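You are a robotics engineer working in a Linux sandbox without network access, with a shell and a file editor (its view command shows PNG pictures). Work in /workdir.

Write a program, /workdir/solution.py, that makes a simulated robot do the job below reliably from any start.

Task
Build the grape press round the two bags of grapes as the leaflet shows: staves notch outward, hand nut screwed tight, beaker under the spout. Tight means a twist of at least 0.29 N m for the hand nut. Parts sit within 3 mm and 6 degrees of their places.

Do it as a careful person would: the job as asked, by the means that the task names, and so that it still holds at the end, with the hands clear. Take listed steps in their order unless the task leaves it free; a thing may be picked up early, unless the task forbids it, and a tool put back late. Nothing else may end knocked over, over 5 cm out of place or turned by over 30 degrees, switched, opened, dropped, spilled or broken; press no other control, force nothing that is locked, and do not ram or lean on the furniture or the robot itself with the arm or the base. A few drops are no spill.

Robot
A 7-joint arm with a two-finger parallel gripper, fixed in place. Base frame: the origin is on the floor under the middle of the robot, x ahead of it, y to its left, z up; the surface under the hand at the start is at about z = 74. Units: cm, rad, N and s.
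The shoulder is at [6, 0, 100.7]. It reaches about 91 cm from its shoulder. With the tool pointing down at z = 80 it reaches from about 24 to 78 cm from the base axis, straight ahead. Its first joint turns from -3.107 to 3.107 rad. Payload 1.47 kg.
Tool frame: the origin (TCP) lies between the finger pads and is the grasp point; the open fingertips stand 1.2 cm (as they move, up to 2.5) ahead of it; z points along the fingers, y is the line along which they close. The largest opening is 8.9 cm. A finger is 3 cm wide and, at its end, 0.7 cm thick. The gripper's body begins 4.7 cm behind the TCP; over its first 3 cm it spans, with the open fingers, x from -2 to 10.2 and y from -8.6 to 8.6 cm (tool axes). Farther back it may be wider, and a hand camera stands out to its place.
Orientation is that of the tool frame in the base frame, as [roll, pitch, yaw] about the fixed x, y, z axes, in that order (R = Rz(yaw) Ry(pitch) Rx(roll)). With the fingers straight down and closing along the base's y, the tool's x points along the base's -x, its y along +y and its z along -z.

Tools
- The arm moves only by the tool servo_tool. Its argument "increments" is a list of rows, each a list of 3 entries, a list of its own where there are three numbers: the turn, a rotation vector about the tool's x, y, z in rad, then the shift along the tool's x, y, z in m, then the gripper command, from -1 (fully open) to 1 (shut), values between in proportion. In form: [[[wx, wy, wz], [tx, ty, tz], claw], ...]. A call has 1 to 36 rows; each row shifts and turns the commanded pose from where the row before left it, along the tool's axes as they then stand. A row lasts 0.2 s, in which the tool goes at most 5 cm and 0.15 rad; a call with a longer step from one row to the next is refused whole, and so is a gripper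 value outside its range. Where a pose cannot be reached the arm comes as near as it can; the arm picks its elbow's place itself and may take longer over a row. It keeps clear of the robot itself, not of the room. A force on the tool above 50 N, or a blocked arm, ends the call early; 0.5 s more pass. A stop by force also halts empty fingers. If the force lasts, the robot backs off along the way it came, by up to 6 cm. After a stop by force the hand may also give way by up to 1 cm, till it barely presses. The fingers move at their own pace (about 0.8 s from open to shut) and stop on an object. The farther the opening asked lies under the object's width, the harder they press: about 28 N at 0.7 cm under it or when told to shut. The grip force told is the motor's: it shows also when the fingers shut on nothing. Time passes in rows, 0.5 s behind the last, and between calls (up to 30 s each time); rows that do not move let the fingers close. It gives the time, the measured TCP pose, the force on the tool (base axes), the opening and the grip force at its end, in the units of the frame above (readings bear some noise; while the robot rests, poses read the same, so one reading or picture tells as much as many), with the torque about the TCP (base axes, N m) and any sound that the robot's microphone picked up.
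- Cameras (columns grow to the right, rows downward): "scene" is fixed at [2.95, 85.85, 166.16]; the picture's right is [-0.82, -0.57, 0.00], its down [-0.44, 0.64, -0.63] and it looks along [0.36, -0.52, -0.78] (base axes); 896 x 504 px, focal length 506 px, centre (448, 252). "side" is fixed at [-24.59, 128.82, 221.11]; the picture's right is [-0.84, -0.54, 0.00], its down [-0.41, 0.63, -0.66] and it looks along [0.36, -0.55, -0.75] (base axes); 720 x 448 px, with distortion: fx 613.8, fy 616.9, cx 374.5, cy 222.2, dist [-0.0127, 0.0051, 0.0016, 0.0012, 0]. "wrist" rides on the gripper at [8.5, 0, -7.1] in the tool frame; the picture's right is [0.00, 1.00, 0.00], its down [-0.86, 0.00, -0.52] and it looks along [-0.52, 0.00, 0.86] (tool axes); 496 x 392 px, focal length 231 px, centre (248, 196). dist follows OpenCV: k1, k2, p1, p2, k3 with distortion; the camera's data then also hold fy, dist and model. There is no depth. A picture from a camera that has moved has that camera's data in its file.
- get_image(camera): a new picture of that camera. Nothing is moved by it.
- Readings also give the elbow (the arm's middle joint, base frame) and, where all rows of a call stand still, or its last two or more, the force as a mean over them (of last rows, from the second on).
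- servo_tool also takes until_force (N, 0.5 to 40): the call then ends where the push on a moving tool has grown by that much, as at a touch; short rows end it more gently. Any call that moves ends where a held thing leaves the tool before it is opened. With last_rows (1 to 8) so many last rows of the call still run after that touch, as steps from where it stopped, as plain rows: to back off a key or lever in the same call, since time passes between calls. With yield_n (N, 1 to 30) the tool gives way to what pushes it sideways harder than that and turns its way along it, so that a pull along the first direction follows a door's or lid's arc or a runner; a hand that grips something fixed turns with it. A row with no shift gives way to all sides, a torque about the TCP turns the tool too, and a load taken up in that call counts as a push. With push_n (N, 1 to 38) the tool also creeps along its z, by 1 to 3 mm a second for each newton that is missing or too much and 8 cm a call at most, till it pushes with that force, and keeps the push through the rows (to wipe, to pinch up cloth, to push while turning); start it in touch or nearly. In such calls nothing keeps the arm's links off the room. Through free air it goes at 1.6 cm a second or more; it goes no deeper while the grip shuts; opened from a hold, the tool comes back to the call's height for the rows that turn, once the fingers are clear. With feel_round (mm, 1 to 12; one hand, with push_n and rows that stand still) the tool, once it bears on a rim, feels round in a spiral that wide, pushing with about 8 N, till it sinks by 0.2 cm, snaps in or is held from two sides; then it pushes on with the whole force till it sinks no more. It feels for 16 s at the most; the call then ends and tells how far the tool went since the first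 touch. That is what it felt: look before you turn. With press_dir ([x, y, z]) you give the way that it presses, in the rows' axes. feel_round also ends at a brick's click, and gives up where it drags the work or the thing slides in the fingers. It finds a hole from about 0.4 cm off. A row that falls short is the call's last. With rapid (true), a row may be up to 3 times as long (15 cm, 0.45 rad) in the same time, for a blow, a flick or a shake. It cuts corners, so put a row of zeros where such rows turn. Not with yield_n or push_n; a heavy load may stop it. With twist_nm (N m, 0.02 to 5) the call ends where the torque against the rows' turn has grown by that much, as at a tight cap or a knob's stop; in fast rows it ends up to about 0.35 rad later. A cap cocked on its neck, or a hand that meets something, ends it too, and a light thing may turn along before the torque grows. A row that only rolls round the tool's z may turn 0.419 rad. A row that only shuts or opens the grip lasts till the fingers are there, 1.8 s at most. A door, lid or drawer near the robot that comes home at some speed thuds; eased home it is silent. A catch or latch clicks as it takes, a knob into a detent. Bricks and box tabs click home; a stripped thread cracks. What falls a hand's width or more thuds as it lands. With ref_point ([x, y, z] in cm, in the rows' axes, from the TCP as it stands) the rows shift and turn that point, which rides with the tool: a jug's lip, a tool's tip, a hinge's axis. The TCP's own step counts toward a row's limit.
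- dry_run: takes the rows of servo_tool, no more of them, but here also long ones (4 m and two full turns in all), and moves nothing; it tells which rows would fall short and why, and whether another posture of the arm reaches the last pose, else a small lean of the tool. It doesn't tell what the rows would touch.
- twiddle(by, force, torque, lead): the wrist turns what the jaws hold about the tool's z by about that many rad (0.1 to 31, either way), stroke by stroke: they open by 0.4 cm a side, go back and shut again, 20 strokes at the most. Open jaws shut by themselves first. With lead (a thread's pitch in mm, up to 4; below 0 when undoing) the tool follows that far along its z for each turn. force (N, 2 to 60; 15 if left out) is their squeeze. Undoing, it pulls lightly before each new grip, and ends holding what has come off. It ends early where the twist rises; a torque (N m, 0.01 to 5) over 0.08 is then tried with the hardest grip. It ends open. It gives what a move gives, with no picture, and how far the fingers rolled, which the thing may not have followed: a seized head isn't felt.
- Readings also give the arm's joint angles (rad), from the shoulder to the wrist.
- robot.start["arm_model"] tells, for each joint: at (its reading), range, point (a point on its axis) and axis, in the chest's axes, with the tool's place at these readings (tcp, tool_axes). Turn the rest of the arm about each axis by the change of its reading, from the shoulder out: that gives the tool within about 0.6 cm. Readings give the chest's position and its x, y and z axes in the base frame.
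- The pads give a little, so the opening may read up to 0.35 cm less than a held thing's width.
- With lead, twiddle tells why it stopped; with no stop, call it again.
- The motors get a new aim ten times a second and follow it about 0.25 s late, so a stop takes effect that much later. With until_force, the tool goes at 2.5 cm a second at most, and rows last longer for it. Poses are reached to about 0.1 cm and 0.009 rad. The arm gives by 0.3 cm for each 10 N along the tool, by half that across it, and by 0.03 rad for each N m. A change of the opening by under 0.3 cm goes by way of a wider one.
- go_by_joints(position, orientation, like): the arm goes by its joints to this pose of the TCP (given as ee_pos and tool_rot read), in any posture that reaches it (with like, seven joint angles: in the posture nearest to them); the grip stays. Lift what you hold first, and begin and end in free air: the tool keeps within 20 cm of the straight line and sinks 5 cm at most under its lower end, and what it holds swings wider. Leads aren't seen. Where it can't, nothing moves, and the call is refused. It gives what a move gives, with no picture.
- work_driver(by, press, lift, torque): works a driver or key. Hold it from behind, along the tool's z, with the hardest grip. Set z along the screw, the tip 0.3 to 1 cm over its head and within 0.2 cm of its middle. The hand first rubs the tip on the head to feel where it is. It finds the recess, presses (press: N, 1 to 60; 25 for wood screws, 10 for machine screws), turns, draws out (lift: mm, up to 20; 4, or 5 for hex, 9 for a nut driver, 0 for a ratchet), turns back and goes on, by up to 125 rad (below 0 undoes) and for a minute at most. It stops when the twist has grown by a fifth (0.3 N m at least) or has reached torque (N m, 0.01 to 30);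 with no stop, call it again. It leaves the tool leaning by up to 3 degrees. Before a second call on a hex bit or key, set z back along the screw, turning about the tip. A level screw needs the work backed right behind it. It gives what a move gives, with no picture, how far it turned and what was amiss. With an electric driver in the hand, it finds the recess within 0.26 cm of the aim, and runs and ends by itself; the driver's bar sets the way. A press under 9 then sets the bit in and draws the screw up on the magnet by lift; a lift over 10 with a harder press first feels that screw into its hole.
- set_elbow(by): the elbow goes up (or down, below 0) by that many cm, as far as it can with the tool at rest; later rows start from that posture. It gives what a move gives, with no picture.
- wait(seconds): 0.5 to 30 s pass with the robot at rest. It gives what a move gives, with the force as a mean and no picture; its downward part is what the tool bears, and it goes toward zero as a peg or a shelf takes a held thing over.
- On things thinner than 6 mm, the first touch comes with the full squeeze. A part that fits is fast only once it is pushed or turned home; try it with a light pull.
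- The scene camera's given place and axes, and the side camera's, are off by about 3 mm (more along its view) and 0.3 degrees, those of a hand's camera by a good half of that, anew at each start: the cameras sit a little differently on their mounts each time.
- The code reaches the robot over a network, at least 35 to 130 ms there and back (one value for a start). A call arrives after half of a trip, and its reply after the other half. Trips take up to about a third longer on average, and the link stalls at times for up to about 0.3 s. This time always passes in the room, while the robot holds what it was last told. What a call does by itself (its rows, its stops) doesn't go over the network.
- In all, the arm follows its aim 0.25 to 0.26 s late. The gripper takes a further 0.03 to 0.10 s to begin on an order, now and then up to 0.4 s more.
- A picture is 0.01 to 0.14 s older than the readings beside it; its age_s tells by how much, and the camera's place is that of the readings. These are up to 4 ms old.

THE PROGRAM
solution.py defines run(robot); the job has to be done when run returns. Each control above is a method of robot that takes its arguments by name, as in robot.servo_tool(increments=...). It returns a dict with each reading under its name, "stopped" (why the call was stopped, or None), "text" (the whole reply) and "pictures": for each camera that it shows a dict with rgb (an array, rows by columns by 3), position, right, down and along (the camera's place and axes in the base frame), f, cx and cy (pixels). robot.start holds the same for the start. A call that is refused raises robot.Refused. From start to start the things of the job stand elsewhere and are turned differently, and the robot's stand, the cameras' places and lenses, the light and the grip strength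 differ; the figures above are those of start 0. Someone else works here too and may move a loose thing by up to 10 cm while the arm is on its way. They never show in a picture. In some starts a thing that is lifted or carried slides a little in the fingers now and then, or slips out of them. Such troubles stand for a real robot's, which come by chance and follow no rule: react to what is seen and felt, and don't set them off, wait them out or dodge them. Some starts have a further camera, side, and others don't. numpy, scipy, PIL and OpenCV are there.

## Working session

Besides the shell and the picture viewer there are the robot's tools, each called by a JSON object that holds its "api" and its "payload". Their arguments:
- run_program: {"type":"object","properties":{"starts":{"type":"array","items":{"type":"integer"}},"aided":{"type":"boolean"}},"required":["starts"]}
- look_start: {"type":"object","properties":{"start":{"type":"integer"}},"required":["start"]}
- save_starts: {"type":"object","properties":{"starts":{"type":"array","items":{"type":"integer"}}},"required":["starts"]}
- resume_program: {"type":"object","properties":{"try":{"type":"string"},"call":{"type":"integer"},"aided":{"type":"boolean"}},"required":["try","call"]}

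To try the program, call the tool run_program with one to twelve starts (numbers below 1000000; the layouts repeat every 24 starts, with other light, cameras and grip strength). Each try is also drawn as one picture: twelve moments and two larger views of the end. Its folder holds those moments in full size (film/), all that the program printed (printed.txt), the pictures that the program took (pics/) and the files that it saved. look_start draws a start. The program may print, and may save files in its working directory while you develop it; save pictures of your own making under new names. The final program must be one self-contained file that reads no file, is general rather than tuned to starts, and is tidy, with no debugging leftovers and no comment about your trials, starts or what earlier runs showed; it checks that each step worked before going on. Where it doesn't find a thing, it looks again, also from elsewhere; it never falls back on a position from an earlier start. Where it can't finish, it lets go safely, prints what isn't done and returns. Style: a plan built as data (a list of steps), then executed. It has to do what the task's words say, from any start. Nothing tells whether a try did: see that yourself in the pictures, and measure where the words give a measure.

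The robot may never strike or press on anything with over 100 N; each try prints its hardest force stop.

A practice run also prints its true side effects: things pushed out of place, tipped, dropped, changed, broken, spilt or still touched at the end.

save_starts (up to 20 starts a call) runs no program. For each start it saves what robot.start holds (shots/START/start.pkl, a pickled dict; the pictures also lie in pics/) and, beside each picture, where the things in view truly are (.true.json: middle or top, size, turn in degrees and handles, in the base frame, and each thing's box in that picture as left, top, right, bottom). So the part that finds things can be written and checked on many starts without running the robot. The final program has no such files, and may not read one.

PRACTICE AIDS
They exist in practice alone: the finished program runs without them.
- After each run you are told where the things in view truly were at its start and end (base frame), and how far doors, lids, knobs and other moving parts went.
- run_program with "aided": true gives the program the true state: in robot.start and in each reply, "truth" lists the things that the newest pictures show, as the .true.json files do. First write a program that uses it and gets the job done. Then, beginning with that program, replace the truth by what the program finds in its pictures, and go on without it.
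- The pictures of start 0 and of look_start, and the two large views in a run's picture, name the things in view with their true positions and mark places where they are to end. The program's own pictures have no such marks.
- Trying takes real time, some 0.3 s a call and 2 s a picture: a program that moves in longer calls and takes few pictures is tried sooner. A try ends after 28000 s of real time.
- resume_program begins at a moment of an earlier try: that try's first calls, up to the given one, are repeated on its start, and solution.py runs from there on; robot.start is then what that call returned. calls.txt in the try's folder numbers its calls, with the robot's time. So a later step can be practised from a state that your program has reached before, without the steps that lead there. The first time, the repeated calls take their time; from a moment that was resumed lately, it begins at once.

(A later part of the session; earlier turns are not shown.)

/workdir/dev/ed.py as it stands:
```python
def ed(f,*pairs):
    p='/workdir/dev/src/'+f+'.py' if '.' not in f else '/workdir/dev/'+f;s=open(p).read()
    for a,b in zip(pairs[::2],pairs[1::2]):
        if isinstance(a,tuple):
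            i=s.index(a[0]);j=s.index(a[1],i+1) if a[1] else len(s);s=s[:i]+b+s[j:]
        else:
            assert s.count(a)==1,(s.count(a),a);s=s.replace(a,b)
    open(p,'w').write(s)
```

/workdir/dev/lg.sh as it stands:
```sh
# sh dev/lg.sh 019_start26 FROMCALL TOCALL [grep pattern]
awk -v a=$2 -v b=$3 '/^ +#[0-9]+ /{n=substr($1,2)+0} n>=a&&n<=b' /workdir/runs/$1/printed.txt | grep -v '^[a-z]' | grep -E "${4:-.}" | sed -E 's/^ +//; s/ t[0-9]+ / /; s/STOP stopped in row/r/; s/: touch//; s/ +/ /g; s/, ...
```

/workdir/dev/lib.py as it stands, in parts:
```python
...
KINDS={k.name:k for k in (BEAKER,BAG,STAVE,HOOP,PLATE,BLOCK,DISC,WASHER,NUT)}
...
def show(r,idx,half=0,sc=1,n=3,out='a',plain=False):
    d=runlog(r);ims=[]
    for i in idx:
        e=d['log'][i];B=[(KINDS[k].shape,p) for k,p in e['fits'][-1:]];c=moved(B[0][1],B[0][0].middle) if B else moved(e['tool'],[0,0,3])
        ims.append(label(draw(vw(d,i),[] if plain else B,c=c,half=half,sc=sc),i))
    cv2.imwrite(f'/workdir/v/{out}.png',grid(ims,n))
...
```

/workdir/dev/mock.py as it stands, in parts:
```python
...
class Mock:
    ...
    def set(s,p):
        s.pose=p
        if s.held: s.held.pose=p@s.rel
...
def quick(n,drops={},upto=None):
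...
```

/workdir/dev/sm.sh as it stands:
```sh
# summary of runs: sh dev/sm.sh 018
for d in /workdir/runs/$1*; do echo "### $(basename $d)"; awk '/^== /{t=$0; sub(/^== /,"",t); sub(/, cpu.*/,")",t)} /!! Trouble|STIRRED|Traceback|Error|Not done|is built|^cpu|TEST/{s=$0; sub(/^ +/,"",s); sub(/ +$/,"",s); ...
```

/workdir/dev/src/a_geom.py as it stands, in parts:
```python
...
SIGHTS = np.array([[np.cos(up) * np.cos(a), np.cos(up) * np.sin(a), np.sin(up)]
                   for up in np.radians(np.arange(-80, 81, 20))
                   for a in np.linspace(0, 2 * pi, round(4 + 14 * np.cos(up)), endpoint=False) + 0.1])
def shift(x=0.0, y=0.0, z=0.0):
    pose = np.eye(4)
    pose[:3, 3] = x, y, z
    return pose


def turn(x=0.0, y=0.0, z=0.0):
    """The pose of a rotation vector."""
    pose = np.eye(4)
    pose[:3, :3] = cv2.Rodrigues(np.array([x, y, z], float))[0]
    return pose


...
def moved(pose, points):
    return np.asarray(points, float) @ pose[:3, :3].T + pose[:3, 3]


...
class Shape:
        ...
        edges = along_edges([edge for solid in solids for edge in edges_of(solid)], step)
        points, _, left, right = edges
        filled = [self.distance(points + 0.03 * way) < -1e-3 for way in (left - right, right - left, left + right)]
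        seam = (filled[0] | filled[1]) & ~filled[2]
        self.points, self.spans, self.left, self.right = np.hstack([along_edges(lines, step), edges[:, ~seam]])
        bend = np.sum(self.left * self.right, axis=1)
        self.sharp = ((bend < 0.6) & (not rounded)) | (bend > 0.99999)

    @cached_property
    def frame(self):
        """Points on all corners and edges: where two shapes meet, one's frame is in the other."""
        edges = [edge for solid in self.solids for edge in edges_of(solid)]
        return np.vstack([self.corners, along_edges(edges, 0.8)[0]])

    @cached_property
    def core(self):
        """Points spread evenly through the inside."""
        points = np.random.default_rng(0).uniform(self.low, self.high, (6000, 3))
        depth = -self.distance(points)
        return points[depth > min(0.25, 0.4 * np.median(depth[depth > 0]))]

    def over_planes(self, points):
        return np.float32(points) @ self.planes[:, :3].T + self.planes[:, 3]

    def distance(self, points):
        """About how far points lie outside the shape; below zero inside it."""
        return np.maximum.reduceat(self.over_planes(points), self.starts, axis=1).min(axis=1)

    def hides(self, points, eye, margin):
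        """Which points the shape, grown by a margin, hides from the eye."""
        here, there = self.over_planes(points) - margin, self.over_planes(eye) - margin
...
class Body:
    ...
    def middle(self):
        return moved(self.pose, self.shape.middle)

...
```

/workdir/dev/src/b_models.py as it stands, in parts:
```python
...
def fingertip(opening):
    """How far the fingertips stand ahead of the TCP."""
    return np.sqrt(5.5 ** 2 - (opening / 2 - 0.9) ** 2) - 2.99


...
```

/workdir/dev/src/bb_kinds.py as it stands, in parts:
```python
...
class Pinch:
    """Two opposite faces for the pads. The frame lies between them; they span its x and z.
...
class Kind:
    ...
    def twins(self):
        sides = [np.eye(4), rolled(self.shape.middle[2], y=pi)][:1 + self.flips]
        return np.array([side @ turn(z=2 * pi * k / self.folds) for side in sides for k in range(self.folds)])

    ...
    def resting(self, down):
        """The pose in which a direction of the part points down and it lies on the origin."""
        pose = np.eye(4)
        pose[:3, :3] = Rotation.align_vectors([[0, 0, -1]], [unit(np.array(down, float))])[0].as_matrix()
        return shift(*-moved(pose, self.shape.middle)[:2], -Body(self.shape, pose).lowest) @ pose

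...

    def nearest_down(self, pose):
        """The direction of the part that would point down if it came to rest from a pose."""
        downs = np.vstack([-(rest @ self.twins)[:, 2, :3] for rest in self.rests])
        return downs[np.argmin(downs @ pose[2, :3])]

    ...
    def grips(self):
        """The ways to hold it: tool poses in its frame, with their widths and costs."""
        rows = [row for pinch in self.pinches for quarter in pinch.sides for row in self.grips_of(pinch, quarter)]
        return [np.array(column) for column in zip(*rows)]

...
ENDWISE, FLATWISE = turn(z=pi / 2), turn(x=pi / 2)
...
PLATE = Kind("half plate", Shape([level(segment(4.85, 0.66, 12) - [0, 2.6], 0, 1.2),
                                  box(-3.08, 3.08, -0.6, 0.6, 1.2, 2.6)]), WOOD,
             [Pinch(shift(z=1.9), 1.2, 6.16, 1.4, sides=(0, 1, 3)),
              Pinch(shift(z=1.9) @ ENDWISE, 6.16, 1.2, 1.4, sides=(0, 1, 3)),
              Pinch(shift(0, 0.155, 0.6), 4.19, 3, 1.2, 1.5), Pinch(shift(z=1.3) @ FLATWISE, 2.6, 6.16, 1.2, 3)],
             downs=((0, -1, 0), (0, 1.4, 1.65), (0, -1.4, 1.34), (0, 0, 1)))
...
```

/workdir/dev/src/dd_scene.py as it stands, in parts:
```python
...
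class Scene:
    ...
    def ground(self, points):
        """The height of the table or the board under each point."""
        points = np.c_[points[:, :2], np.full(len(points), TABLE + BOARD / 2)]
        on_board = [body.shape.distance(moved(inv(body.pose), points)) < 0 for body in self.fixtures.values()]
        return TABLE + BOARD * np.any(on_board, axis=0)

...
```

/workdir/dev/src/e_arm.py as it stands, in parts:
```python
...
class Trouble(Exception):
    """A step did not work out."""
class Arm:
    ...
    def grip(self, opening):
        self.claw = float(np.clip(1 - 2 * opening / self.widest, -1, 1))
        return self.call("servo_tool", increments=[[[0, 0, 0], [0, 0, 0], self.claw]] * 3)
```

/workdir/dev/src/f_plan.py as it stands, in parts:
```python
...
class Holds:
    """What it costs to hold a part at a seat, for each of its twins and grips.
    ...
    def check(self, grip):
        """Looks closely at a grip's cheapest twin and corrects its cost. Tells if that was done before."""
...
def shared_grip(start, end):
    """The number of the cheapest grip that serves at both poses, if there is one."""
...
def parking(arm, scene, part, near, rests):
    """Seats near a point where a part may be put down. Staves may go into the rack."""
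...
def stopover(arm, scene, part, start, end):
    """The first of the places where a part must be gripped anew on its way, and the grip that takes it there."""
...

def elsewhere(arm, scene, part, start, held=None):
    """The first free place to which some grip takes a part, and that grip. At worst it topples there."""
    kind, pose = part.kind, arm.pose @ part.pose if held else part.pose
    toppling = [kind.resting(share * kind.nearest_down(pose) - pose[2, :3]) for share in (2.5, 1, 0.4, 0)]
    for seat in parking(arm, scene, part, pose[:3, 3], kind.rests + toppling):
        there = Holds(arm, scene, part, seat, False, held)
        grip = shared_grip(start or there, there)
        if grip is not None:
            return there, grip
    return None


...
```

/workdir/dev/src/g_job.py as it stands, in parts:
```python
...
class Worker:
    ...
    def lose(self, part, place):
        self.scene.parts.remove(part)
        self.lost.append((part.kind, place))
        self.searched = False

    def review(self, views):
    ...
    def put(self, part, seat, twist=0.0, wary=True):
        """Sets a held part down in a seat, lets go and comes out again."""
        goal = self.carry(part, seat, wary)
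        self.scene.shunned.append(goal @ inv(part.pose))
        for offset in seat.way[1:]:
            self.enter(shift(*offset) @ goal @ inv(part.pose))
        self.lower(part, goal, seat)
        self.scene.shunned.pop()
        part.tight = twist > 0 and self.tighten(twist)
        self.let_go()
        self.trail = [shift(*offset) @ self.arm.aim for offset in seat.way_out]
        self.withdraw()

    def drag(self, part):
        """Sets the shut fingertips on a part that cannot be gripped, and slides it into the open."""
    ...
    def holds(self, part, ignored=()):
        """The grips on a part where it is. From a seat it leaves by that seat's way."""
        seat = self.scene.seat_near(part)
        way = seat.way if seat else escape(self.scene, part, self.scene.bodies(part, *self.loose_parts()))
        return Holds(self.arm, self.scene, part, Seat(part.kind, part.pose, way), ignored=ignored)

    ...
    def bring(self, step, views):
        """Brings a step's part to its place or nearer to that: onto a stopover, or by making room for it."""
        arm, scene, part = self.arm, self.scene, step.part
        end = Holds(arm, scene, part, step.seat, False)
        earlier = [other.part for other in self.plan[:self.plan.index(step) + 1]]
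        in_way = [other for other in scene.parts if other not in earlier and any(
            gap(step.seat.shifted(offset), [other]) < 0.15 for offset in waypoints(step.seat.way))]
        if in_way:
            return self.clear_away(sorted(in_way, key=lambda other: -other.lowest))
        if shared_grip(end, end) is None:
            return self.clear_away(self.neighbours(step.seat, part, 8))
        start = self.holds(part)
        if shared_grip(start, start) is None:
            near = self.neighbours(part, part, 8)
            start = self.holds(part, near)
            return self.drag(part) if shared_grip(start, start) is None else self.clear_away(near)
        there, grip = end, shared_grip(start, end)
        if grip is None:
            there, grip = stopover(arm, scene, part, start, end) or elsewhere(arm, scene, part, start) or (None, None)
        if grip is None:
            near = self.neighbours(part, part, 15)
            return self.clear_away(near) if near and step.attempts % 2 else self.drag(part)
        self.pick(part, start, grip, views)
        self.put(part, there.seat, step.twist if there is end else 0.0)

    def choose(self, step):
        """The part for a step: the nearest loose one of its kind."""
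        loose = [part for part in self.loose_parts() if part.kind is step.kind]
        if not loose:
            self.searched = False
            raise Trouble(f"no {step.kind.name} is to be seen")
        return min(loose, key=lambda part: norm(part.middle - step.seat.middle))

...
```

```bash
cd /workdir/dev; sh sm.sh 025 | cut -c1-160 | head -70; cat /tmp/f0.txt /tmp/f1.txt | sort -n | cut -c1-520
```

```text
### 025_start56
  hand nut /2 (call 640): The press is built and the hand nut is tight.
  hand nut /2 (call 640): cpu 135
### 025_start57
  half plate 1 /1 (call 414): the robot refused: it found no way there; nothing moved
  washer /1 (call 569): the fingers missed the washer
  washer /2 (call 584): the washer is not where it was
    found washer [0.84 -20.80 0.01] u0,0 y149.2 0.78
  hand nut /2 (call 663): The press is built and the hand nut is tight.
  hand nut /2 (call 663): cpu 150
### 025_start58
  bag 1 /1 (call 84): the robot refused: it found no way there; nothing moved
     x2
  hand nut /2 (call 653): The press is built and the hand nut is tight.
  hand nut /2 (call 653): cpu 149
### 025_start59
  hoop /1 (call 358): the part slipped out of the fingers
    found hoop [-17.66 8.76 1.11] u-0,0 y-170.1 0.72
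    found half plate [36.44 -3.82 1.11] u-0,0 y-85.0 0.79
     x2
  half plate 2 /1 (call 481): the robot refused: it found no way there; nothing moved
  hand nut /2 (call 663): The press is built and the hand nut is tight.
  hand nut /2 (call 663): cpu 140
### 025_start60
  beaker under the spout /1 (call 0): the robot refused: it found no way there; nothing moved
     x2
  hand nut /2 (call 622): The press is built and the hand nut is tight.
  hand nut /2 (call 622): cpu 145
### 025_start61
  half plate 1 /1 (call 367): the part slipped out of the fingers
  half plate 1 /2 (call 380): the robot refused: it found no way there; nothing moved
  half plate 2 /1 (call 455): no half plate is to be seen
  half plate 2 /2 (call 455): the robot refused: it found no way there; nothing moved
  half plate 2 /2 (call 455): no half plate is to be seen
  half plate 2 /3 (call 500): the robot refused: it found no way there; nothing moved
  half plate 2 /3 (call 500): no half plate is to be seen
  half plate 2 /4 (call 544): the robot refused: it found no way there; nothing moved
  half plate 2 /4 (call 544): no half plate is to be seen
  half plate 2 /5 (call 588): the robot refused: it found no way there; nothing moved
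  half plate 2 /5 (call 588): no half plate is to be seen
  half plate 2 /6 (call 633): the robot refused: it found no way there; nothing moved
  half plate 2 /6 (call 633): no half plate is to be seen
     x15
  half plate 2 /21 (call 1246): the robot refused: it found no way there; nothing moved
  half plate 2 /21 (call 1246): no half plate is to be seen
  half plate 2 /22 (call 1299): the robot refused: it found no way there; nothing moved
  half plate 2 /22 (call 1299): no half plate is to be seen
  half plate 2 /22 (call 1299): Not done: half plate 2, block 1, block 2, disc, washer, hand nut
  half plate 2 /22 (call 1299): cpu 4835
### 025_start62
  stave 5 /1 (call 240): the robot refused: it found no way there; nothing moved
  hand nut /2 (call 617): The press is built and the hand nut is tight.
  hand nut /2 (call 617): cpu 124
### 025_start63
  hand nut /2 (call 587): The press is built and the hand nut is tight.
  hand nut /2 (call 587): cpu 124
5 29 FAIL half plate 1 672 cpu 438 block@[45.9 15.6  1.1]up[-0. -0.  1.] block@[28.4 12.   1.1]up[0. 0. 1.] | beaker@[22.5 -4.8  2.6]up[-1. -0.  0.] half plate@[22.2  4.7  1.4]up[-0.   0.7 -0.7] DRAG half platex21 {'hoop: there is no free way': 1}
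6 30 FAIL half plate 1 716 cpu 291 block@[35.7 -6.6  1.1]up[-0.  0.  1.] beaker@[ 35.8 -20.8   2.3]up[-0. -0.  1.] | stave@[-14.7  -5.3   0.4]up[-0.  1. -0.] hoop@[-26.1   7.3   0.8]up[-0.  0.  1.] half plate@[ 14.3 -18.8   1.3]up[ 0. -0. -1.] 
7 31 FAIL half plate 1 639 cpu 294 disc@[  5.7 -18.9   0.6]up[ 0. -0.  1.] washer@[37.6  0.8  0.3]up[0. 0. 1.] | half plate@[6.1 6.8 1.4]up[ 0.   0.7 -0.7] DRAG half platex21 
8 32 FAIL half plate 2 813 cpu 221 hoop@[-27.3   9.8   0.8]up[0. 0. 1.] bag@[42.1  8.7  2.9]up[-0.  0.  1.] | bag@[10.7 13.9  1.9]up[0. 1. 0.] stave@[-7.8 -7.8  0.5]up[ 0. -1. -0.] half plate@[27.9  8.2  1.3]up[-0.  0. -1.] 
9 33 ok 554 cpu 206 DRAG stave DRAG washerx2 {'disc: there is no free way': 1}
10 34 FAIL half plate 2 832 cpu 175 block@[38.2 -7.   1.1]up[0. 0. 1.] half plate@[ 35.9 -13.3   1.3]up[-0.  0.  1.] | bag@[ 5.4 15.   1.9]up[ 0. -1. -0.] stave@[ -2.5 -10.8   0.5]up[-0. -1.  0.] half plate@[ 39.2 -15.5   1.3]up[-0. -0. -1.] 
11 35 FAIL half plate 1 662 cpu 299 half plate@[33.9 -1.8  1.3]up[-0. -0.  1.] washer@[11.  10.7  0.3]up[-0.  0.  1.] | beaker@[47.5 -8.4  2.6]up[-1.  0.  0.] half plate@[31.5 -0.3  1.3]up[ 0.  -0.6 -0.8] DRAG half platex21 
12 36 ok 562 cpu 365 DRAG washer 
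13 37 FAIL hand nut 581 cpu 2204 block@[23.5 -9.4  1.1]up[-0.  0.  1.] washer@[51.   7.6  0.3]up[0. 0. 1.] | block@[11.7 15.5  1.1]up[ 0. -0.  1.] disc@[  4.3 -20.1   0.6]up[ 0. -0.  1.] washer@[52.4  4.4  0.3]up[-0. -0.  1.] hand nut@[ 6.8 -0.4  2.6]up[-1. -0.  0.] DRAG hand nutx19 {'hand nut: the fingers missed the hand nut': 2, 'hand nut: the hand cannot get at the hand nut': 19}
14 38 ok 565 cpu 415 DRAG block {'hand nut: the fingers missed the hand nut': 2}
15 39 ok 501 cpu 90 {'washer: there is no free way': 2}
16 40 ok 470 cpu 85 
17 41 FAIL half plate 1 734 cpu 135 block@[29.8  2.1  1.1]up[ 0. -0.  1.] hand nut@[ 17.1 -13.6   1.3]up[-0. -0.  1.] | bag@[11.7 -3.4  1.9]up[-0. -1. -0.] beaker@[12.8 -4.6  2.6]up[-1.  0.  0.] half plate@[30.5 21.8  1.3]up[ 0.  0. -1.] 
18 42 ok 515 cpu 86 {'hand nut: the fingers missed the hand nut': 1}
19 43 FAIL stave 1 108 cpu 1541 bag@[40.3 18.5  2.9]up[ 0. -0.  1.] washer@[ 25.5 -16.    0.3]up[ 0. -0.  1.] | stave@[-14.2  -6.7   0.5]up[0. 1. 0.] {'stave 1: there is no place to look from': 20}
20 44 FAIL half plate 1 674 cpu 268 bag@[41.1  7.4  2.9]up[-0.  0.  1.] disc@[ 21.3 -13.1   0.6]up[-0.  0.  1.] | bag@[37.2  8.6  1.9]up[ 0. -1.  0.] stave@[-16.1  -4.    0.4]up[-0. -1.  0.] half plate@[28.9  5.1  1.4]up[-0.   0.7 -0.7] DRAG half platex21 
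21 45 ok 510 cpu 106 
22 46 ok 538 cpu 105 
23 47 FAIL half plate 1 659 cpu 259 block@[25.6 -5.3  1.1]up[0. 0. 1.] block@[ 53.5 -15.5   1.1]up[0. 0. 1.] | beaker@[49.8 10.2  2.6]up[-1. -0. -0.] hoop@[-34.5   4.    0.8]up[0. 0. 1.] half plate@[24.9  3.9  1.4]up[-0.   0.7 -0.7] DRAG half platex21 
24 24 ok 510 cpu 77 DRAG stave {'hand nut: the fingers missed the hand nut': 1}
25 25 ok 493 cpu 83 
26 26 FAIL half plate 1 736 cpu 207 half plate@[ 0.8 12.8  1.3]up[-0.  0.  1.] hoop@[-35.6   6.3   0.8]up[0. 0. 1.] | stave@[-17.2   0.2   0.4]up[0. 1. 0.] hoop@[-35.5   1.1   0.8]up[ 0. -0.  1.] half plate@[-5.4  3.8  1.3]up[-0.  0. -1.] DRAG half plate 
27 27 ok 577 cpu 98 DRAG stave {'hand nut: the fingers missed the hand nut': 2}
28 28 ok 489 cpu 84 
29 29 FAIL half plate 1 677 cpu 245 half plate@[36.7  1.2  1.3]up[-0.  0.  1.] block@[45.   4.   1.1]up[ 0. -0.  1.] | beaker@[ 25.6 -14.2   2.3]up[-0. -0.  1.] half plate@[29.8  9.3  1.3]up[-0.  -0.6 -0.8] DRAG half platex21 
30 30 ok 507 cpu 240 
31 31 ok 490 cpu 80 
32 32 ok 538 cpu 74 {'hand nut: the fingers missed the hand nut': 2}
33 33 ok 580 cpu 229 DRAG block {'disc: there is no free way': 1, 'hand nut: the fingers missed the hand nut': 3}
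34 34 ok 517 cpu 364 {'beaker under the spout: there is no free way': 1}
35 35 FAIL half plate 1 693 cpu 146 washer@[-2.  14.3  0.3]up[ 0. -0.  1.] half plate@[50.2  7.   1.3]up[-0.  0.  1.] | beaker@[52.1 -6.9  2.6]up[-1. -0. -0.] stave@[-15.5   2.6   0.4]up[-0. -1. -0.] half plate@[29.1  4.7  1.3]up[ 0.  -0.6 -0.8] DRAG half platex21 
36 36 ok 608 cpu 482 {'hand nut: the fingers missed the hand nut': 9}
37 37 ok 615 cpu 315 {'hand nut: the fingers missed the hand nut': 9}
38 38 ok 588 cpu 243 DRAG hand nut {'hand nut: the fingers missed the hand nut': 4}
39 39 ok 544 cpu 96 DRAG block 
40 40 ok 526 cpu 167 DRAG disc 
42 42 ok 540 cpu 360 DRAG beaker {'block 1: there is no free way': 2, 'hand nut: the fingers missed the hand nut': 1}
44 44 ok 520 cpu 144 
46 46 ok 494 cpu 79 
48 24 ok 504 cpu 111 {'hand nut: the fingers missed the hand nut': 1}
50 26 FAIL half plate 1 659 cpu 258 hand nut@[ 29.9 -16.8   1.3]up[-0. -0.  1.] half plate@[40.3 25.9  1.3]up[-0.  0.  1.] | half plate@[ 7.2 13.5  1.3]up[ 0.  -0.6 -0.8] DRAG half platex21 
52 28 ok 592 cpu 416 DRAG blockx4 {'block 1: the hand cannot get at the block': 3, 'hand nut: the fingers missed the hand nut': 1}
54 30 FAIL half plate 1 721 cpu 272 block@[ 58.6 -19.6   1.1]up[-0.  0.  1.] hoop@[-23.5   1.3   0.8]up[-0. -0.  1.] | bag@[ 9.1 15.7  2.9]up[-0.  0.  1.] stave@[-5.2 -5.2  0.4]up[ 0. -1. -0.] DRAG stave half plate@[ 12.2 -14.9   1.3]up[-0.  -0.6 -0.8] DRAG half platex21 
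56 32 FAIL hoop 360 cpu 306 hoop@[-32.7   4.    0.8]up[-0. -0.  1.] disc@[ -7.3 -18.7   0.6]up[-0. -0.  1.] | beaker@[ 7.5 -0.6  2.6]up[-1. -0. -0.] stave@[-9.6  0.3  0.4]up[-0.  1.  0.] hoop@[-0.2 -0.3  0.8]up[-0. -0.  1.] DRAG hoop {'hoop: there is no free way': 20, 'leaving: there is no free way': 4}
58 34 FAIL half plate 1 735 cpu 302 beaker@[ 21.7 -20.5   2.3]up[-0.  0.  1.] hoop@[-36.    6.3   0.8]up[-0. -0.  1.] | stave@[-8.  -7.8  0.5]up[ 0.  1. -0.] hoop@[-32.    6.8   0.8]up[-0.  0.  1.] half plate@[36.4  8.9  1.3]up[-0.  -0.6 -0.8] DRAG half platex21 
```

```bash
cd /workdir/dev; pkill -f fuzz.py; export OMP_NUM_THREADS=1 OPENBLAS_NUM_THREADS=1; sh lg.sh 025_start61 367 384; sh lg.sh 025_start57 569 590; sh lg.sh 025_start59 358 376; python ev.py 025 | cut -c1-200 | head -50
```

```text
p108 examine hoop: [0.03 0.07 14.37] u-0,10 y0.2 trust 0.67 lead 0 moved [0.09 0.01] each [0.72 0.63]
== half plate 1 /1 (call 367)
#368 go_by T[14.48 -22.30 12.80] u240,294v y145.7 F[-0.4 0.4 -0.2] o1.45 
p109 #370 go_by T[21.83 -20.83 12.87] u-337,185v y56.1 F[ 0.5 1.1 -0.2] o1.45 
p110 examine half plate: [17.71 -18.77 0.50] u-115,-281 y-21.1 trust 0.75 lead 0 moved [0.14 0.01] each [0.76 0.73]
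grip half plate w 6.16 [16.87 -20.89 3.83] u23,41v y69.0 tip [-0. -1.71 1.81] cost 3.15 way [[0.0, 0.0, 4.0]]
#372 servo3 T[21.79 -20.84 12.86] u-335,185v y56.3 F[-0.2 -0.4 -0.6] o7.74 
#373 go_by T[16.74 -21.08 10.24] u27,40v y69.1 F[-0.2 -0.3 -0.8] o7.74 
#374 go_by T[16.76 -21.09 8.36] u24,38v y69.0 F[-0.5 0.3 -0.5] o7.74 
p111 #376 servo9 u6 T[16.83 -20.88 3.77] u25,40v y69.0 F[0.8 0.9 0. ] o7.74 
#377 servo3 T[16.84 -20.89 3.78] u25,40v y69.0 F[ 0.4 -0.1 0.6] o6.18 
#378 servo9 u14 L[17.78 -18.71 4.54] u-114,-280 y-21.0 F[ 0.2 -0.3 -0.1] o6.18 
#379 go_by L[17.77 -18.70 9.19] u-114,-281 y-20.9 F[-0.6 -0.7 0.1] o0.01 STOP the held thing left the tool {'heard': 'thud'}
#380 servo3 T[16.93 -20.82 12.45] u23,42v y69.1 F[ 0.4 -0.5 0.4] o6.5 
!! Trouble the part slipped out of the fingers
== half plate 1 /2 (call 380)
#381 go_by T[6.90 -18.59 20.46] u341,-169v y-164.6 F[0.6 0.4 0.5] o6.5 
p112 #383 go_by T[14.97 -24.13 23.00] u-4,0v y-121.8 F[-0.6 -0.6 0. ] o6.5 
p113 !! Trouble the robot refused: it found no way there; nothing moved
p160 examine disc: [-0.00 0.08 17.79] u31,-48 y125.8 trust 0.65 lead 0 moved [0.08 0.12] each [0.62 0.65]
== washer /1 (call 569)
#570 go_by T[-5.90 -14.25 18.54] u2,0v y-134.4 F[-0.2 0.3 0.3] o5.86 
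#571 go_by T[-5.85 -14.31 12.02] u4,-1v y-134.5 F[ 0.7 -0.2 0.1] o5.86 
p161 #573 go_by T[-5.82 -14.35 18.65] u0,3v y-134.4 F[-0.3 0.7 0.1] o5.86 
#574 go_by T[-4.11 -15.10 19.39] u-379,-42v y24.7 F[ 0.5 0.5 -0.2] o5.86 
#575 go_by T[-4.11 -15.02 14.32] u-379,-42v y24.8 F[-0.6 -0.4 0.2] o5.86 
p162 examine washer: [-5.47 -13.90 0.01] u0,0 y132.3 trust 0.81 lead 0 moved [0.03 0.01] each [0.7 0.83]
grip washer w 3.0 [-5.47 -13.90 2.64] u-0,-0v y117.3 tip [0. 0. 0.14] cost 3.34 way [[0.0, 0.0, 4.0]]
#577 servo3 T[-4.11 -15.03 14.34] u-378,-41v y24.8 F[-0.1 0.4 -0.2] o4.58 
#578 go_by T[-4.13 -15.05 19.52] u-378,-41v y24.8 F[-0.4 0.2 -1. ] o4.58 
#579 go_by T[-5.54 -13.88 18.79] u-1,-1v y117.2 F[0.6 0.4 1.1] o4.58 
#580 go_by T[-5.45 -13.87 7.12] u-1,-3v y117.1 F[0.6 0.2 0.1] o4.58 
p163 #582 servo10 u6 T[-5.47 -13.90 2.63] u-3,-2v y118.0 F[-0.4 -0.2 0.9] o4.58 
#583 servo3 T[-5.47 -13.89 2.64] u-3,-2v y118.0 F[-0.1 0.4 -0.4] o0.0 
#584 servo3 T[-5.47 -13.89 2.64] u-3,-2v y118.0 F[ 0.4 0.4 -0.2] o4.55 
!! Trouble the fingers missed the washer
== washer /2 (call 584)
#585 servo10 u14 T[-5.42 -13.91 7.19] u-4,0v y117.1 F[-0.1 -0.5 -0.4] o4.55 
#586 go_by T[-5.46 -13.92 14.90] u-7,1v y117.1 F[ 0.5 0.1 -0.4] o4.55 
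#587 go_by T[-5.88 -14.30 14.87] u-0,-3v y-134.4 F[ 1.6 -0.8 0. ] o4.55 
#588 go_by T[-5.88 -14.26 12.00] u1,-4v y-134.4 F[-0.4 0.1 -0.8] o4.55 
p164 #590 go_by T[-5.88 -14.27 18.88] u-3,-0v y-134.4 F[ 0.7 -0.3 -0.3] o4.55 
p102 examine stave: [-3.86 -3.82 7.24] u5,0 y-45.1 trust 0.72 lead 10 moved [0.81 0.01] each [0.78 0.6 ]
== hoop /1 (call 358)
#359 go_by T[-25.21 2.37 13.08] u124,360v y165.6 F[-0.2 0.2 0. ] o1.18 
p103 #361 go_by T[-18.21 6.41 13.01] u-373,60v y76.2 F[ 1.5 0.3 -0.6] o1.18 
p104 examine hoop: [-22.98 6.46 1.11] u0,0 y16.1 trust 0.76 lead 0 moved [0.03 0. ] each [0.76 0.75]
grip hoop w 1.12 [-15.55 8.60 3.84] u-0,-0v y16.1 tip [7.73 0. 0.24] cost 1.67 way [[0.0, 0.0, 4.0]]
#363 servo3 T[-18.20 6.41 13.01] u-373,60v y76.2 F[0. 0. 0.2] o2.71 
#364 go_by T[-15.58 8.59 11.01] u-0,2v y16.2 F[ 0.7 -0.5 -0.4] o2.71 
#365 go_by T[-15.55 8.55 8.34] u-0,0v y16.2 F[ 0.5 -0.4 -0.3] o2.71 
p105 #367 servo9 u6 T[-15.52 8.57 3.91] u-0,0v y16.2 F[ 0. -0.6 0.7] o2.71 
#368 servo3 T[-15.52 8.57 3.89] u-0,0v y16.1 F[0. 0.4 0. ] o1.2 
#369 servo9 u14 L[-22.95 6.51 4.96] u-4,-1 y16.2 F[-0.2 -0.2 -1.9] o1.2 
#370 go_by L[-22.93 6.55 8.59] u-3,-3 y16.2 F[-0.2 -0.4 -1.3] o1.2 
#371 go_by L[-22.98 6.40 8.53] u-4,-1 y16.2 F[-0.4 -0.5 -1.2] o1.2 
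p106 held: change [-0.014, -0.0, -0.031, -0.001, -0.002, 0.003] 0.7835585338296526 [-23.00 6.42 8.58] u-2,-0 y16.0
put hoop [0.00 0.00 14.40] u0,0 y0.0
#373 go_by L[-23.00 6.41 23.60] u3,-0 y16.1 F[ 0. -0.9 -0.3] o0.0 
#374 servo3 T[-15.52 8.56 26.33] u-1,3v y16.2 F[-0.6 0.9 0.5] o1.39 
!! Trouble the part slipped out of the fingers
== hoop /2 (call 374)
#375 go_by T[-13.48 6.73 25.55] u1,1v y137.0 F[-0.1 -0.5 0.2] o1.39 
p107 
025_start56 21
025_start57 21
025_start58 21
   11 stave w0.9 [0.13 0. 5.79]: o0.93 #342slide(-0.1,0.3,r0.01)
025_start59 21
   1 beaker w5.2 [0. 0. 1.4]: o5.14 #36slide(0.4,1.1,r0.57) #39slide(1.4,1.1,r-0.24)
   4 stave w0.9 [-0.13 0. 5.79]: o0.9 #138slide(0.1,0.3,r-0.01)
   12 hoop w1.12 [7.73 0. 0.24]: o1.2 go_by@7s(-23,6,24)o0.0 #374DROP
   14 half plate w6.16 [-0. -1.4 1.42]: o6.21 go_by@6s(38,-2,17)o0.0 #435DROP
   15 half plate w6.16 [-0. -1.4 1.42]: o6.17 #470slide(-0.0,0.4,r-0.01)
025_start60 20
   11 stave w0.9 [0.13 0. 5.79]: o0.91 #341slide(-0.1,0.3,r0.00) #343slide(0.1,-0.2,r-0.00)
025_start61 14
   6 stave w0.9 [0.13 0. 5.79]: o0.91 #182slide(0.1,0.4,r-0.02)
   10 stave w0.9 [0.13 0. 5.79]: o0.87 #294slide(-0.1,0.5,r-0.01) #297slide(0.2,-0.4,r0.00)
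   13 half plate w6.16 [-0. -1.71 1.81]: o6.18 go_by@4s(18,-19,9)o0.01 #380DROP
025_start62 19
025_start63 19
```

```bash
cd /workdir/dev; export OMP_NUM_THREADS=1 OPENBLAS_NUM_THREADS=1; python ev.py 016 017 018 022 | grep -v '^0' | cut -c1-170; grep -h -E "TEST drop half|found half" ../runs/019*/printed.txt ../runs/020*/printed.txt | awk '/TEST/{print; getline; print}'; python - <<'E'
from lib import *
show('025_start61',[109,110,111,112],n=2)
E
```

```text
   4 stave w0.6 [0.14 0.15 7.84]: o0.6 #120slide(0.1,0.4,r0.51)
   6 bag w3.8 [2.21 0. 3.29]: o3.63 #160slide(-0.2,0.7,r0.15)
   8 stave w0.6 [-0.14 0.15 7.84]: o0.58 #267slide(-0.1,0.3,r-0.01)
   9 stave w0.6 [0.14 0.15 7.84]: o0.58 servo5@1s(-0,-5,10)o0.0 #299DROP
   10 stave w0.6 [-0.14 0.15 7.84]: o0.62 #321slide(-0.1,0.2,r0.32) #323slide(-0.0,-0.2,r0.31) #325slide(0.1,0.2,r0.33) #327slide(0.6,0.8,r0.55)
   4 stave w0.6 [0.14 0.15 7.84]: o0.61 #132slide(-0.1,-0.2,r0.04)
   10 stave w0.6 [0.14 0.15 7.84]: o0.59 #310slide(-0.1,0.6,r0.21) #312slide(-0.0,0.1,r-0.14)
   8 stave w0.6 [0.18 0.15 7.84]: o0.62 #221slide(0.0,0.1,r0.38)
   9 stave w0.6 [0.18 0.15 7.84]: o0.59 #250slide(0.2,0.6,r0.46)
   10 stave w0.6 [0.18 0.15 7.84]: o0.6 #288slide(0.4,1.1,r0.44)
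   11 stave w0.6 [0.18 0.15 7.84]: o0.6 #334slide(0.2,0.5,r0.33)
   12 stave w0.6 [0.18 0.15 7.84]: o0.61 #380slide(-0.0,-0.0,r0.67)
   14 stave w0.6 [-0.14 0.15 7.84]: o0.6 servo4@3s(-31,-9,6)o0.0 #475DROP
   22 half plate w6.16 [-0. -1.4 1.42]: o6.21 #710slide(-0.0,0.4,r-0.02)
   28 hand nut w5.4 [0. 0. 0.25]: o5.27 go_by@8s(-0,-0,23)o0.0 #883DROP
   29 hand nut w5.4 [-0.16 -0.09 1.09]: o5.26 go_by@5s(15,9,9)o0.0 #913DROP
   5 stave w0.6 [0.14 0.15 7.84]: o0.59 #159slide(0.1,0.4,r0.01)
   6 stave w0.6 [-0.14 0.15 7.84]: o0.6 #192slide(0.1,0.3,r-0.00)
   16 block w7.8 [0. 0. 1.]: o7.79 servo9@2s(24,-20,3)o0.0 #483DROP
   3 bag w3.8 [2.21 0. 3.29]: o3.69 go_by@8s(6,-3,24)o0.0 #99DROP
   8 stave w0.6 [0.18 0.15 7.84]: o0.6 servo6@1s(-25,-13,4)o0.0 #246DROP
   10 stave w0.6 [-0.14 0.15 7.84]: o0.61 servo6@1s(-32,-7,4)o0.38 #324slide(-0.4,1.3,r0.09) go_by@7s(-28,-3,10)o0.0 #328DROP
   13 stave w0.6 [0.18 0.15 7.84]: o0.61 go_by@9s(-4,4,17)o0.0 #416DROP
   14 stave w3.4 [0. 0.28 3.96]: o3.4 #451slide(-0.1,0.3,r0.05)
   28 hand nut w5.4 [0. 0. 0.25]: o5.14 #847slide(-0.0,0.3,r0.02)
   9 stave w0.6 [0.18 0.15 7.84]: o0.59 servo6@2s(-31,-16,4)o0.46 servo4@3s(-31,-16,6)o0.34 #274slide(-0.4,1.5,r0.07) go_by@9s(-5,4,17)o0.0 #278DROP
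   1 beaker w5.2 [0. 0. 1.4]: o5.11 go_by@8s(15,-1,9)o0.0 #39DROP
   7 stave w0.6 [-0.14 0.15 7.84]: o0.6 #229slide(0.1,0.2,r-0.01)
   11 stave w0.6 [-0.14 0.15 7.84]: o0.59 #361slide(-0.1,0.3,r0.01)
   12 stave w0.6 [-0.14 0.15 7.84]: o0.6 #388slide(-0.1,0.4,r-0.00)
TEST drop half plate [33.07 0.61 16.89] u-9,-8 y-69.6
    found half plate [33.04 0.48 1.10] u0,-0 y-69.5 0.73
```

View /workdir/v/a.png

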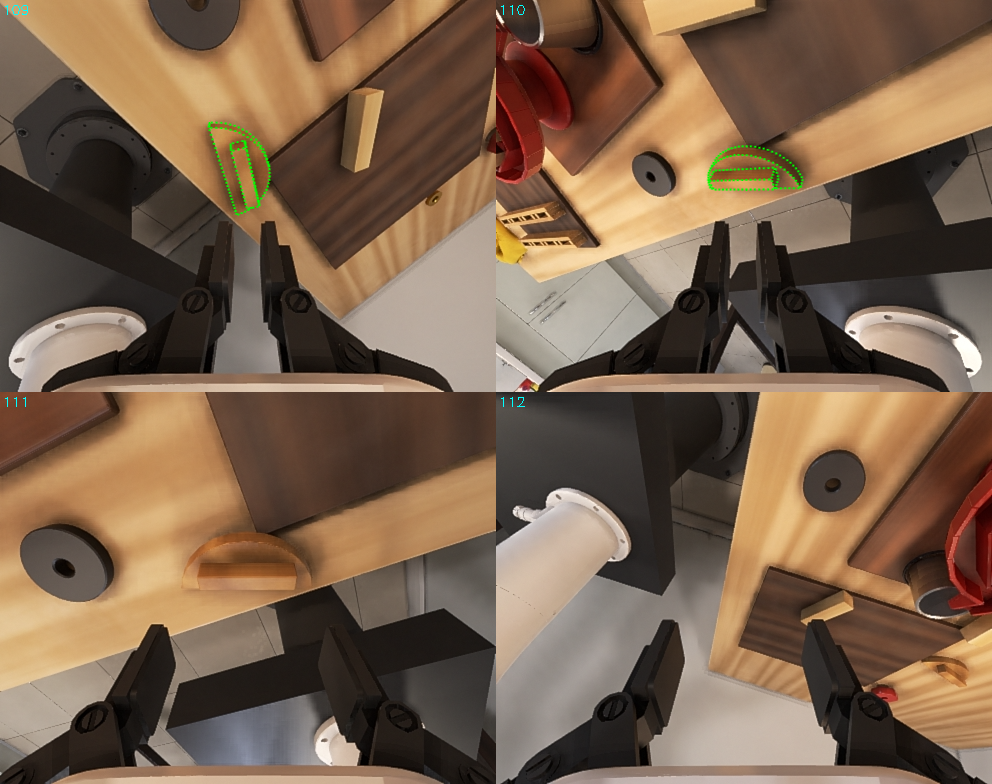

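```bash
cd /workdir/dev; export OMP_NUM_THREADS=1 OPENBLAS_NUM_THREADS=1; cat > t26.py <<'E'
from mock import *
np.set_printoptions(precision=2,suppress=True,linewidth=200)
def full(b):
  for g in range(len(b.grips)):
    while np.isfinite(b.least[g]) and not b.check(g):pass
  return np.flatnonzero(np.isfinite(b.least))
def patch(kind,G,wd):
    g=np.array(list(product(np.arange(-1.475,1.5,.05),[0],np.arange(-3.475,0,.05))))+[0,0,fingertip(wd-.3)]
    i=np.all([kind.shape.distance(moved(G,g+[0,s*(wd/2-.12),0]))<0 for s in (-1,1)],axis=0);P=moved(G,g[i])
    return i.sum()*.0025,(np.ptp(P,axis=0) if i.any() else 0)
for title in sys.argv[1:]:
  m,w=quick(37,upto=title);sc=w.scene;st=[x for x in w.plan if x.title==title][0];p=w.choose(st)
  b=Holds(w.arm,sc,p,st.seat,False);ok=full(b);ok=ok[np.argsort(b.least[ok]+b.grip_cost[ok])];print(title,len(ok))
  for wd in set(b.widths[ok]):
   for g in ok[b.widths[ok]==wd][:7]:
    G=b.grips[g];a,e=patch(p.kind,G,b.widths[g]);print(' ',b.widths[g],moved(G,[0,0,fingertip(b.widths[g]-.3)]),G[:3,2],'cost %.2f + %.2f area %.2f'%(b.grip_cost[g],b.least[g],a),e)
E
python t26.py 'half plate 1' 'half plate 2' hoop 'block 2' 'bag 2'
```

```text
half plate 1 18
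  1.2 [1.01 0.   2.48] [ 0.71  0.   -0.71] cost 1.48 + 1.71 area 1.40 [2.26 0.   1.13]
  1.2 [-1.01  0.    2.48] [-0.71  0.   -0.71] cost 1.46 + 1.73 area 1.40 [2.26 0.   1.13]
  1.2 [-1.01  0.    2.48] [-0.71  0.   -0.71] cost 1.46 + 1.76 area 1.40 [2.26 0.   1.13]
  1.2 [1.01 0.   2.48] [ 0.71  0.   -0.71] cost 1.48 + 1.79 area 1.40 [2.26 0.   1.13]
  6.16 [-0.   -1.4   1.42] [ 0.  0. -1.] cost 2.25 + 0.06 area 0.84 [0.   0.65 1.15]
  6.16 [-0.   -1.2   1.42] [ 0.  0. -1.] cost 1.83 + 0.62 area 1.08 [0.   0.85 1.15]
  6.16 [-0.   -1.4   1.42] [ 0.  0. -1.] cost 2.25 + 0.44 area 0.84 [0.   0.65 1.15]
  6.16 [-0.   -1.2   1.42] [ 0.  0. -1.] cost 1.83 + 1.01 area 1.08 [0.   0.85 1.15]
  6.16 [-0.   -1.6   1.42] [ 0.  0. -1.] cost 3.19 + -0.09 area 0.60 [0.   0.45 1.15]
  6.16 [-0.   -1.6   1.42] [ 0.  0. -1.] cost 3.19 + 0.29 area 0.60 [0.   0.45 1.15]
  6.16 [-0.   -1.71  1.81] [-0.   -0.26 -0.97] cost 3.15 + 0.69 area 0.58 [0.   0.62 1.14]
half plate 2 18
  1.2 [-1.01  0.    2.48] [-0.71  0.   -0.71] cost 1.46 + 1.70 area 1.40 [2.26 0.   1.13]
  1.2 [1.01 0.   2.48] [ 0.71  0.   -0.71] cost 1.48 + 1.72 area 1.40 [2.26 0.   1.13]
  1.2 [1.01 0.   2.48] [ 0.71  0.   -0.71] cost 1.48 + 1.76 area 1.40 [2.26 0.   1.13]
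  1.2 [-1.01  0.    2.48] [-0.71  0.   -0.71] cost 1.46 + 1.80 area 1.40 [2.26 0.   1.13]
  6.16 [-0.   -1.4   1.42] [ 0.  0. -1.] cost 2.25 + 0.06 area 0.84 [0.   0.65 1.15]
  6.16 [-0.   -1.2   1.42] [ 0.  0. -1.] cost 1.83 + 0.62 area 1.08 [0.   0.85 1.15]
  6.16 [-0.   -1.4   1.42] [ 0.  0. -1.] cost 2.25 + 0.39 area 0.84 [0.   0.65 1.15]
  6.16 [-0.   -1.2   1.42] [ 0.  0. -1.] cost 1.83 + 0.96 area 1.08 [0.   0.85 1.15]
  6.16 [-0.   -1.6   1.42] [ 0.  0. -1.] cost 3.19 + -0.09 area 0.60 [0.   0.45 1.15]
  6.16 [-0.   -1.6   1.42] [ 0.  0. -1.] cost 3.19 + 0.25 area 0.60 [0.   0.45 1.15]
  6.16 [-0.   -1.71  1.81] [-0.   -0.26 -0.97] cost 3.15 + 0.69 area 0.58 [0.   0.62 1.14]
hoop 911
  1.12 [7.55 0.   0.06] [-0.5   0.   -0.87] cost 0.74 + 0.46 area 2.69 [2.12 0.   1.6 ]
  1.12 [ 7.55  0.   -0.16] [-0.5   0.   -0.87] cost 0.74 + 0.46 area 2.84 [2.12 0.   1.6 ]
  1.12 [7.55 0.   1.54] [-0.5   0.    0.87] cost 0.75 + 0.46 area 2.69 [2.12 0.   1.6 ]
  1.12 [7.55 0.   1.76] [-0.5   0.    0.87] cost 0.75 + 0.46 area 2.84 [2.12 0.   1.6 ]
  1.12 [7.55 0.   0.29] [-0.5   0.   -0.87] cost 0.77 + 0.46 area 2.42 [2.12 0.   1.59]
  1.12 [7.55 0.   0.06] [-0.5   0.   -0.87] cost 0.74 + 0.50 area 2.69 [2.12 0.   1.6 ]
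  1.12 [7.55 0.   1.98] [-0.5   0.    0.87] cost 0.77 + 0.46 area 2.89 [2.12 0.   1.6 ]
block 2 1148
  2.0 [2.83 0.   1.  ] [ 0.  0. -1.] cost 0.86 + -0.09 area 3.06 [2.5  0.   1.15]
  2.0 [2.83 0.   1.  ] [ 0.  0. -1.] cost 0.86 + -0.09 area 3.06 [2.5  0.   1.15]
  2.0 [-2.83  0.    1.  ] [ 0.  0. -1.] cost 0.88 + -0.09 area 3.06 [2.5  0.   1.15]
  2.0 [-2.83  0.    1.  ] [ 0.  0. -1.] cost 0.88 + -0.09 area 3.06 [2.5  0.   1.15]
  2.0 [3.4 0.  1. ] [ 0.  0. -1.] cost 1.26 + -0.09 area 2.40 [1.95 0.   1.15]
  2.0 [3.4 0.  1. ] [ 0.  0. -1.] cost 1.26 + -0.09 area 2.40 [1.95 0.   1.15]
  2.0 [-3.4  0.   1. ] [ 0.  0. -1.] cost 1.29 + -0.09 area 2.40 [1.95 0.   1.15]
  7.8 [0. 0. 1.] [ 0.  0. -1.] cost 0.62 + -0.07 area 2.40 [0.   1.95 1.15]
  7.8 [0. 0. 1.] [ 0.  0. -1.] cost 0.62 + -0.07 area 2.40 [0.   1.95 1.15]
  7.8 [-0.   -0.24  1.  ] [ 0.  0. -1.] cost 0.72 + -0.07 area 2.40 [0.   1.95 1.15]
  7.8 [0.   0.24 1.  ] [ 0.  0. -1.] cost 0.72 + -0.07 area 2.40 [0.   1.95 1.15]
  7.8 [0.   0.24 1.  ] [ 0.  0. -1.] cost 0.72 + -0.07 area 2.40 [0.   1.95 1.15]
  7.8 [-0.   -0.24  1.  ] [ 0.  0. -1.] cost 0.72 + -0.07 area 2.40 [0.   1.95 1.15]
  7.8 [0.   0.49 1.  ] [ 0.  0. -1.] cost 0.82 + -0.07 area 2.40 [0.   1.95 1.15]
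bag 2 62
  8.6 [ 0.   -0.4   3.02] [-0.   -0.5   0.87] cost 2.97 + 0.62 area 0.44 [0.   0.58 1.32]
  8.6 [ 0.   -0.4   2.78] [-0.   -0.5  -0.87] cost 2.98 + 0.62 area 0.44 [0.   0.58 1.32]
  8.6 [ 0.   -0.4   2.72] [-0.   -0.5   0.87] cost 3.35 + 0.62 area 0.44 [0.   0.58 1.32]
  8.6 [ 0.   -0.4   3.08] [-0.   -0.5  -0.87] cost 3.36 + 0.62 area 0.44 [0.   0.58 1.32]
  8.6 [ 0.   -0.63  2.62] [-0.   -0.71  0.71] cost 3.55 + 0.93 area 0.38 [0.   0.57 1.13]
  8.6 [ 0.   -0.63  3.18] [-0.   -0.71 -0.71] cost 3.56 + 0.93 area 0.38 [0.   0.57 1.13]
  8.6 [ 0.   -0.63  2.62] [-0.   -0.71  0.71] cost 3.55 + 1.06 area 0.38 [0.   0.57 1.13]
  3.8 [2.21 0.   3.29] [-0.26  0.   -0.97] cost 1.97 + 0.63 area 0.03 [0.08 0.   0.3 ]
  3.8 [-2.21  0.    3.29] [ 0.26  0.   -0.97] cost 2.00 + 0.65 area 0.03 [0.08 0.   0.3 ]
  3.8 [2.21 0.   3.29] [-0.26  0.   -0.97] cost 1.97 + 0.74 area 0.03 [0.08 0.   0.3 ]
  3.8 [-2.21  0.    3.29] [ 0.26  0.   -0.97] cost 2.00 + 0.71 area 0.03 [0.08 0.   0.3 ]
  3.8 [2.42 0.   2.59] [-0.26  0.   -0.97] cost 2.73 + 0.39 area 0.00 0
  3.8 [-2.42  0.    2.59] [ 0.26  0.   -0.97] cost 2.76 + 0.40 area 0.00 0
  3.8 [2.42 0.   2.59] [-0.26  0.   -0.97] cost 2.73 + 0.50 area 0.00 0
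```

```bash
cd /workdir/dev; export OMP_NUM_THREADS=1 OPENBLAS_NUM_THREADS=1; cp -r src src_old4; python - <<'E'
from ed import ed
ed('bb_kinds',("    @cached_property\n    def slants","    def nearest_down"),'''    @cached_property
    def tilts(self):
        """Poses on the ground with, all in all, every direction of the part downward."""
        downs = [(0, 0, -1)]
        for sight in SIGHTS:
            if np.max(self.twins[:, :3, :3] @ sight @ np.transpose(downs)) < 0.97:
                downs.append(sight)
        return [self.resting(down) for down in downs]

    @cached_property
    def slants(self):
        """The tilts, with the part's middle at the origin."""
        return [shift(*-moved(pose, self.shape.middle)) @ pose for pose in self.tilts]

''',"Pinch(shift(z=1.3) @ FLATWISE, 2.6, 6.16, 1.2, 3)],",'''Pinch(shift(z=1.3) @ FLATWISE, 2.6, 6.16, 1.2, 3),
              Pinch(shift(0, -1.27, 0.6) @ FLATWISE, 1.2, 7, 1.34, 3, (0,)),
              Pinch(shift(0, 1.4, 0.6) @ FLATWISE, 1.2, 3, 1.6, 3, (2,))],''')
ed('f_plan',("def elsewhere","        there = Holds"),'''def elsewhere(arm, scene, part, start, held=None, righting=False):
    """The first free place to which some grip takes a part, and that grip. At worst it topples there.

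    For `righting` a part, it is set down as nearly upright as can be.
    """
    kind, pose = part.kind, arm.pose @ part.pose if held else part.pose
    rests = kind.rests + [kind.resting(share * kind.nearest_down(pose) - pose[2, :3]) for share in (2.5, 1, 0.4, 0)]
    if righting:
        rests = sorted(kind.tilts, key=lambda rest: np.random.uniform(0, 0.2) - rest[2, 2])
    for seat in parking(arm, scene, part, pose[:3, 3], rests):
''')
ed('g_job','''            there, grip = stopover(arm, scene, part, start, end) or elsewhere(arm, scene, part, start) or (None, None)
''','''            there, grip = (stopover(arm, scene, part, start, end)
                           or elsewhere(arm, scene, part, start, righting=True) or (None, None))
''','''        self.trail = [shift(*offset) @ self.arm.aim for offset in seat.way_out]
''','''        self.trail = [shift(*offset) @ self.arm.aim for offset in seat.way_out]
        if abs(self.arm.aim[2, 1]) > 0.3:
            self.trail = [self.arm.aim @ shift(z=-4.5)]
''','''        """Sets a held part down in a seat, lets go and comes out again."""''','''        """Sets a held part down in a seat, lets go and comes out again: backward, if a finger is under it."""''',
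'''            self.searched = False
            raise Trouble(f"no {step''','''            self.searched, step.attempts = False, step.attempts + 5
            raise Trouble(f"no {step''')
E
python - <<'E'
from lib import *
for k in KINDS.values(): print(k.name,len(k.tilts),len(k.grips[0]),min(t[2,2] for t in k.tilts).round(2))
E
(timeout 500 python fuzz.py 3 7 > /tmp/f0.txt 2>&1 &  timeout 500 python fuzz.py 11 30 18 > /tmp/f1.txt 2>&1; wait); cat /tmp/f0.txt /tmp/f1.txt
```

```text
beaker 9 4812 -0.98
bag 53 6836 -0.0
stave 108 10848 -0.98
hoop 26 7662 0.0
half plate 108 12188 -0.98
block 26 5364 0.0
disc 5 2494 0.0
washer 5 1794 0.0
hand nut 17 11140 -0.98
half plate 108 12188 -0.98
3 27 ok 573 cpu 68 {'hand nut: the fingers missed the hand nut': 2}
11 35 ok 532 cpu 64 {'half plate 1: there is no free way': 1, 'half plate 1: the half plate is not where it was': 1, 'hand nut: the fingers missed the hand nut': 1}
29 29 ok 525 cpu 79 
```

```bash
cd /workdir/dev; export OMP_NUM_THREADS=1 OPENBLAS_NUM_THREADS=1; cat > t27.py <<'E'
from mock import *
import cProfile,pstats
np.set_printoptions(precision=2,suppress=True,linewidth=200)
m,w=quick(28,upto='half plate 1');sc=w.scene;st=[x for x in w.plan if x.title=='half plate 1'][0];p=w.choose(st);B=inv(sc.press)
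for k in (2,3,4):
  for yaw in (0,1.5,3,4.5):
    p.pose=shift(*p.middle[:2],sc.ground(p.middle[None])[0])@turn(z=yaw)@PLATE.rests[k]
    t=time.time();a=w.holds(p);b=Holds(w.arm,sc,p,st.seat,False);g=shared_grip(a,a);print(k,-p.pose[2,:3],yaw,'grip',g is not None and a.widths[g],end=' ')
    if g is None: print();continue
    r=stopover(w.arm,sc,p,a,b);print('stop',r and -r[0].seat.pose[2,:3],round(time.time()-t),end=' ');t=time.time()
    if not r: r=elsewhere(w.arm,sc,p,a,righting=True);print('right',r and (-r[0].seat.pose[2,:3],a.widths[r[1]]),round(time.time()-t),end='')
    print(flush=True)
E
timeout 560 python t27.py
```

```text
2 [-0.    0.65  0.76] 0 grip 1.2 stop None 8 right (array([-0.36,  0.34, -0.87]), np.float64(1.2)) 1
2 [-0.    0.65  0.76] 1.5 grip 1.2 stop None 3 right (array([-0.12,  0.49, -0.87]), np.float64(1.2)) 2
2 [-0.    0.65  0.76] 3 grip 1.2 stop None 1 right (array([-0.49,  0.09, -0.87]), np.float64(1.2)) 1
2 [-0.    0.65  0.76] 4.5 grip False 
3 [-0.   -0.72  0.69] 0 grip 1.2 stop [-0. -1. -0.] 3 
3 [-0.   -0.72  0.69] 1.5 grip 1.2 stop [-0. -1. -0.] 8 
3 [-0.   -0.72  0.69] 3 grip 1.2 stop [-0. -1. -0.] 2 
3 [-0.   -0.72  0.69] 4.5 grip 1.2 stop [-0. -1. -0.] 4 
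4 [ 0. -0.  1.] 0 grip 4.19 stop None 1 right (array([ 0.75, -0.56, -0.34]), np.float64(4.19)) 5
4 [ 0. -0.  1.] 1.5 grip 4.19 stop None 1 right (array([ 0.5 , -0.8 , -0.34]), np.float64(4.19)) 5
4 [ 0. -0.  1.] 3 grip 4.19 stop None 1 right (array([ 0.75, -0.56, -0.34]), np.float64(4.19)) 6
4 [ 0. -0.  1.] 4.5 grip 4.19 stop None 1 right (array([-0.75, -0.57, -0.34]), np.float64(4.19)) 3
```

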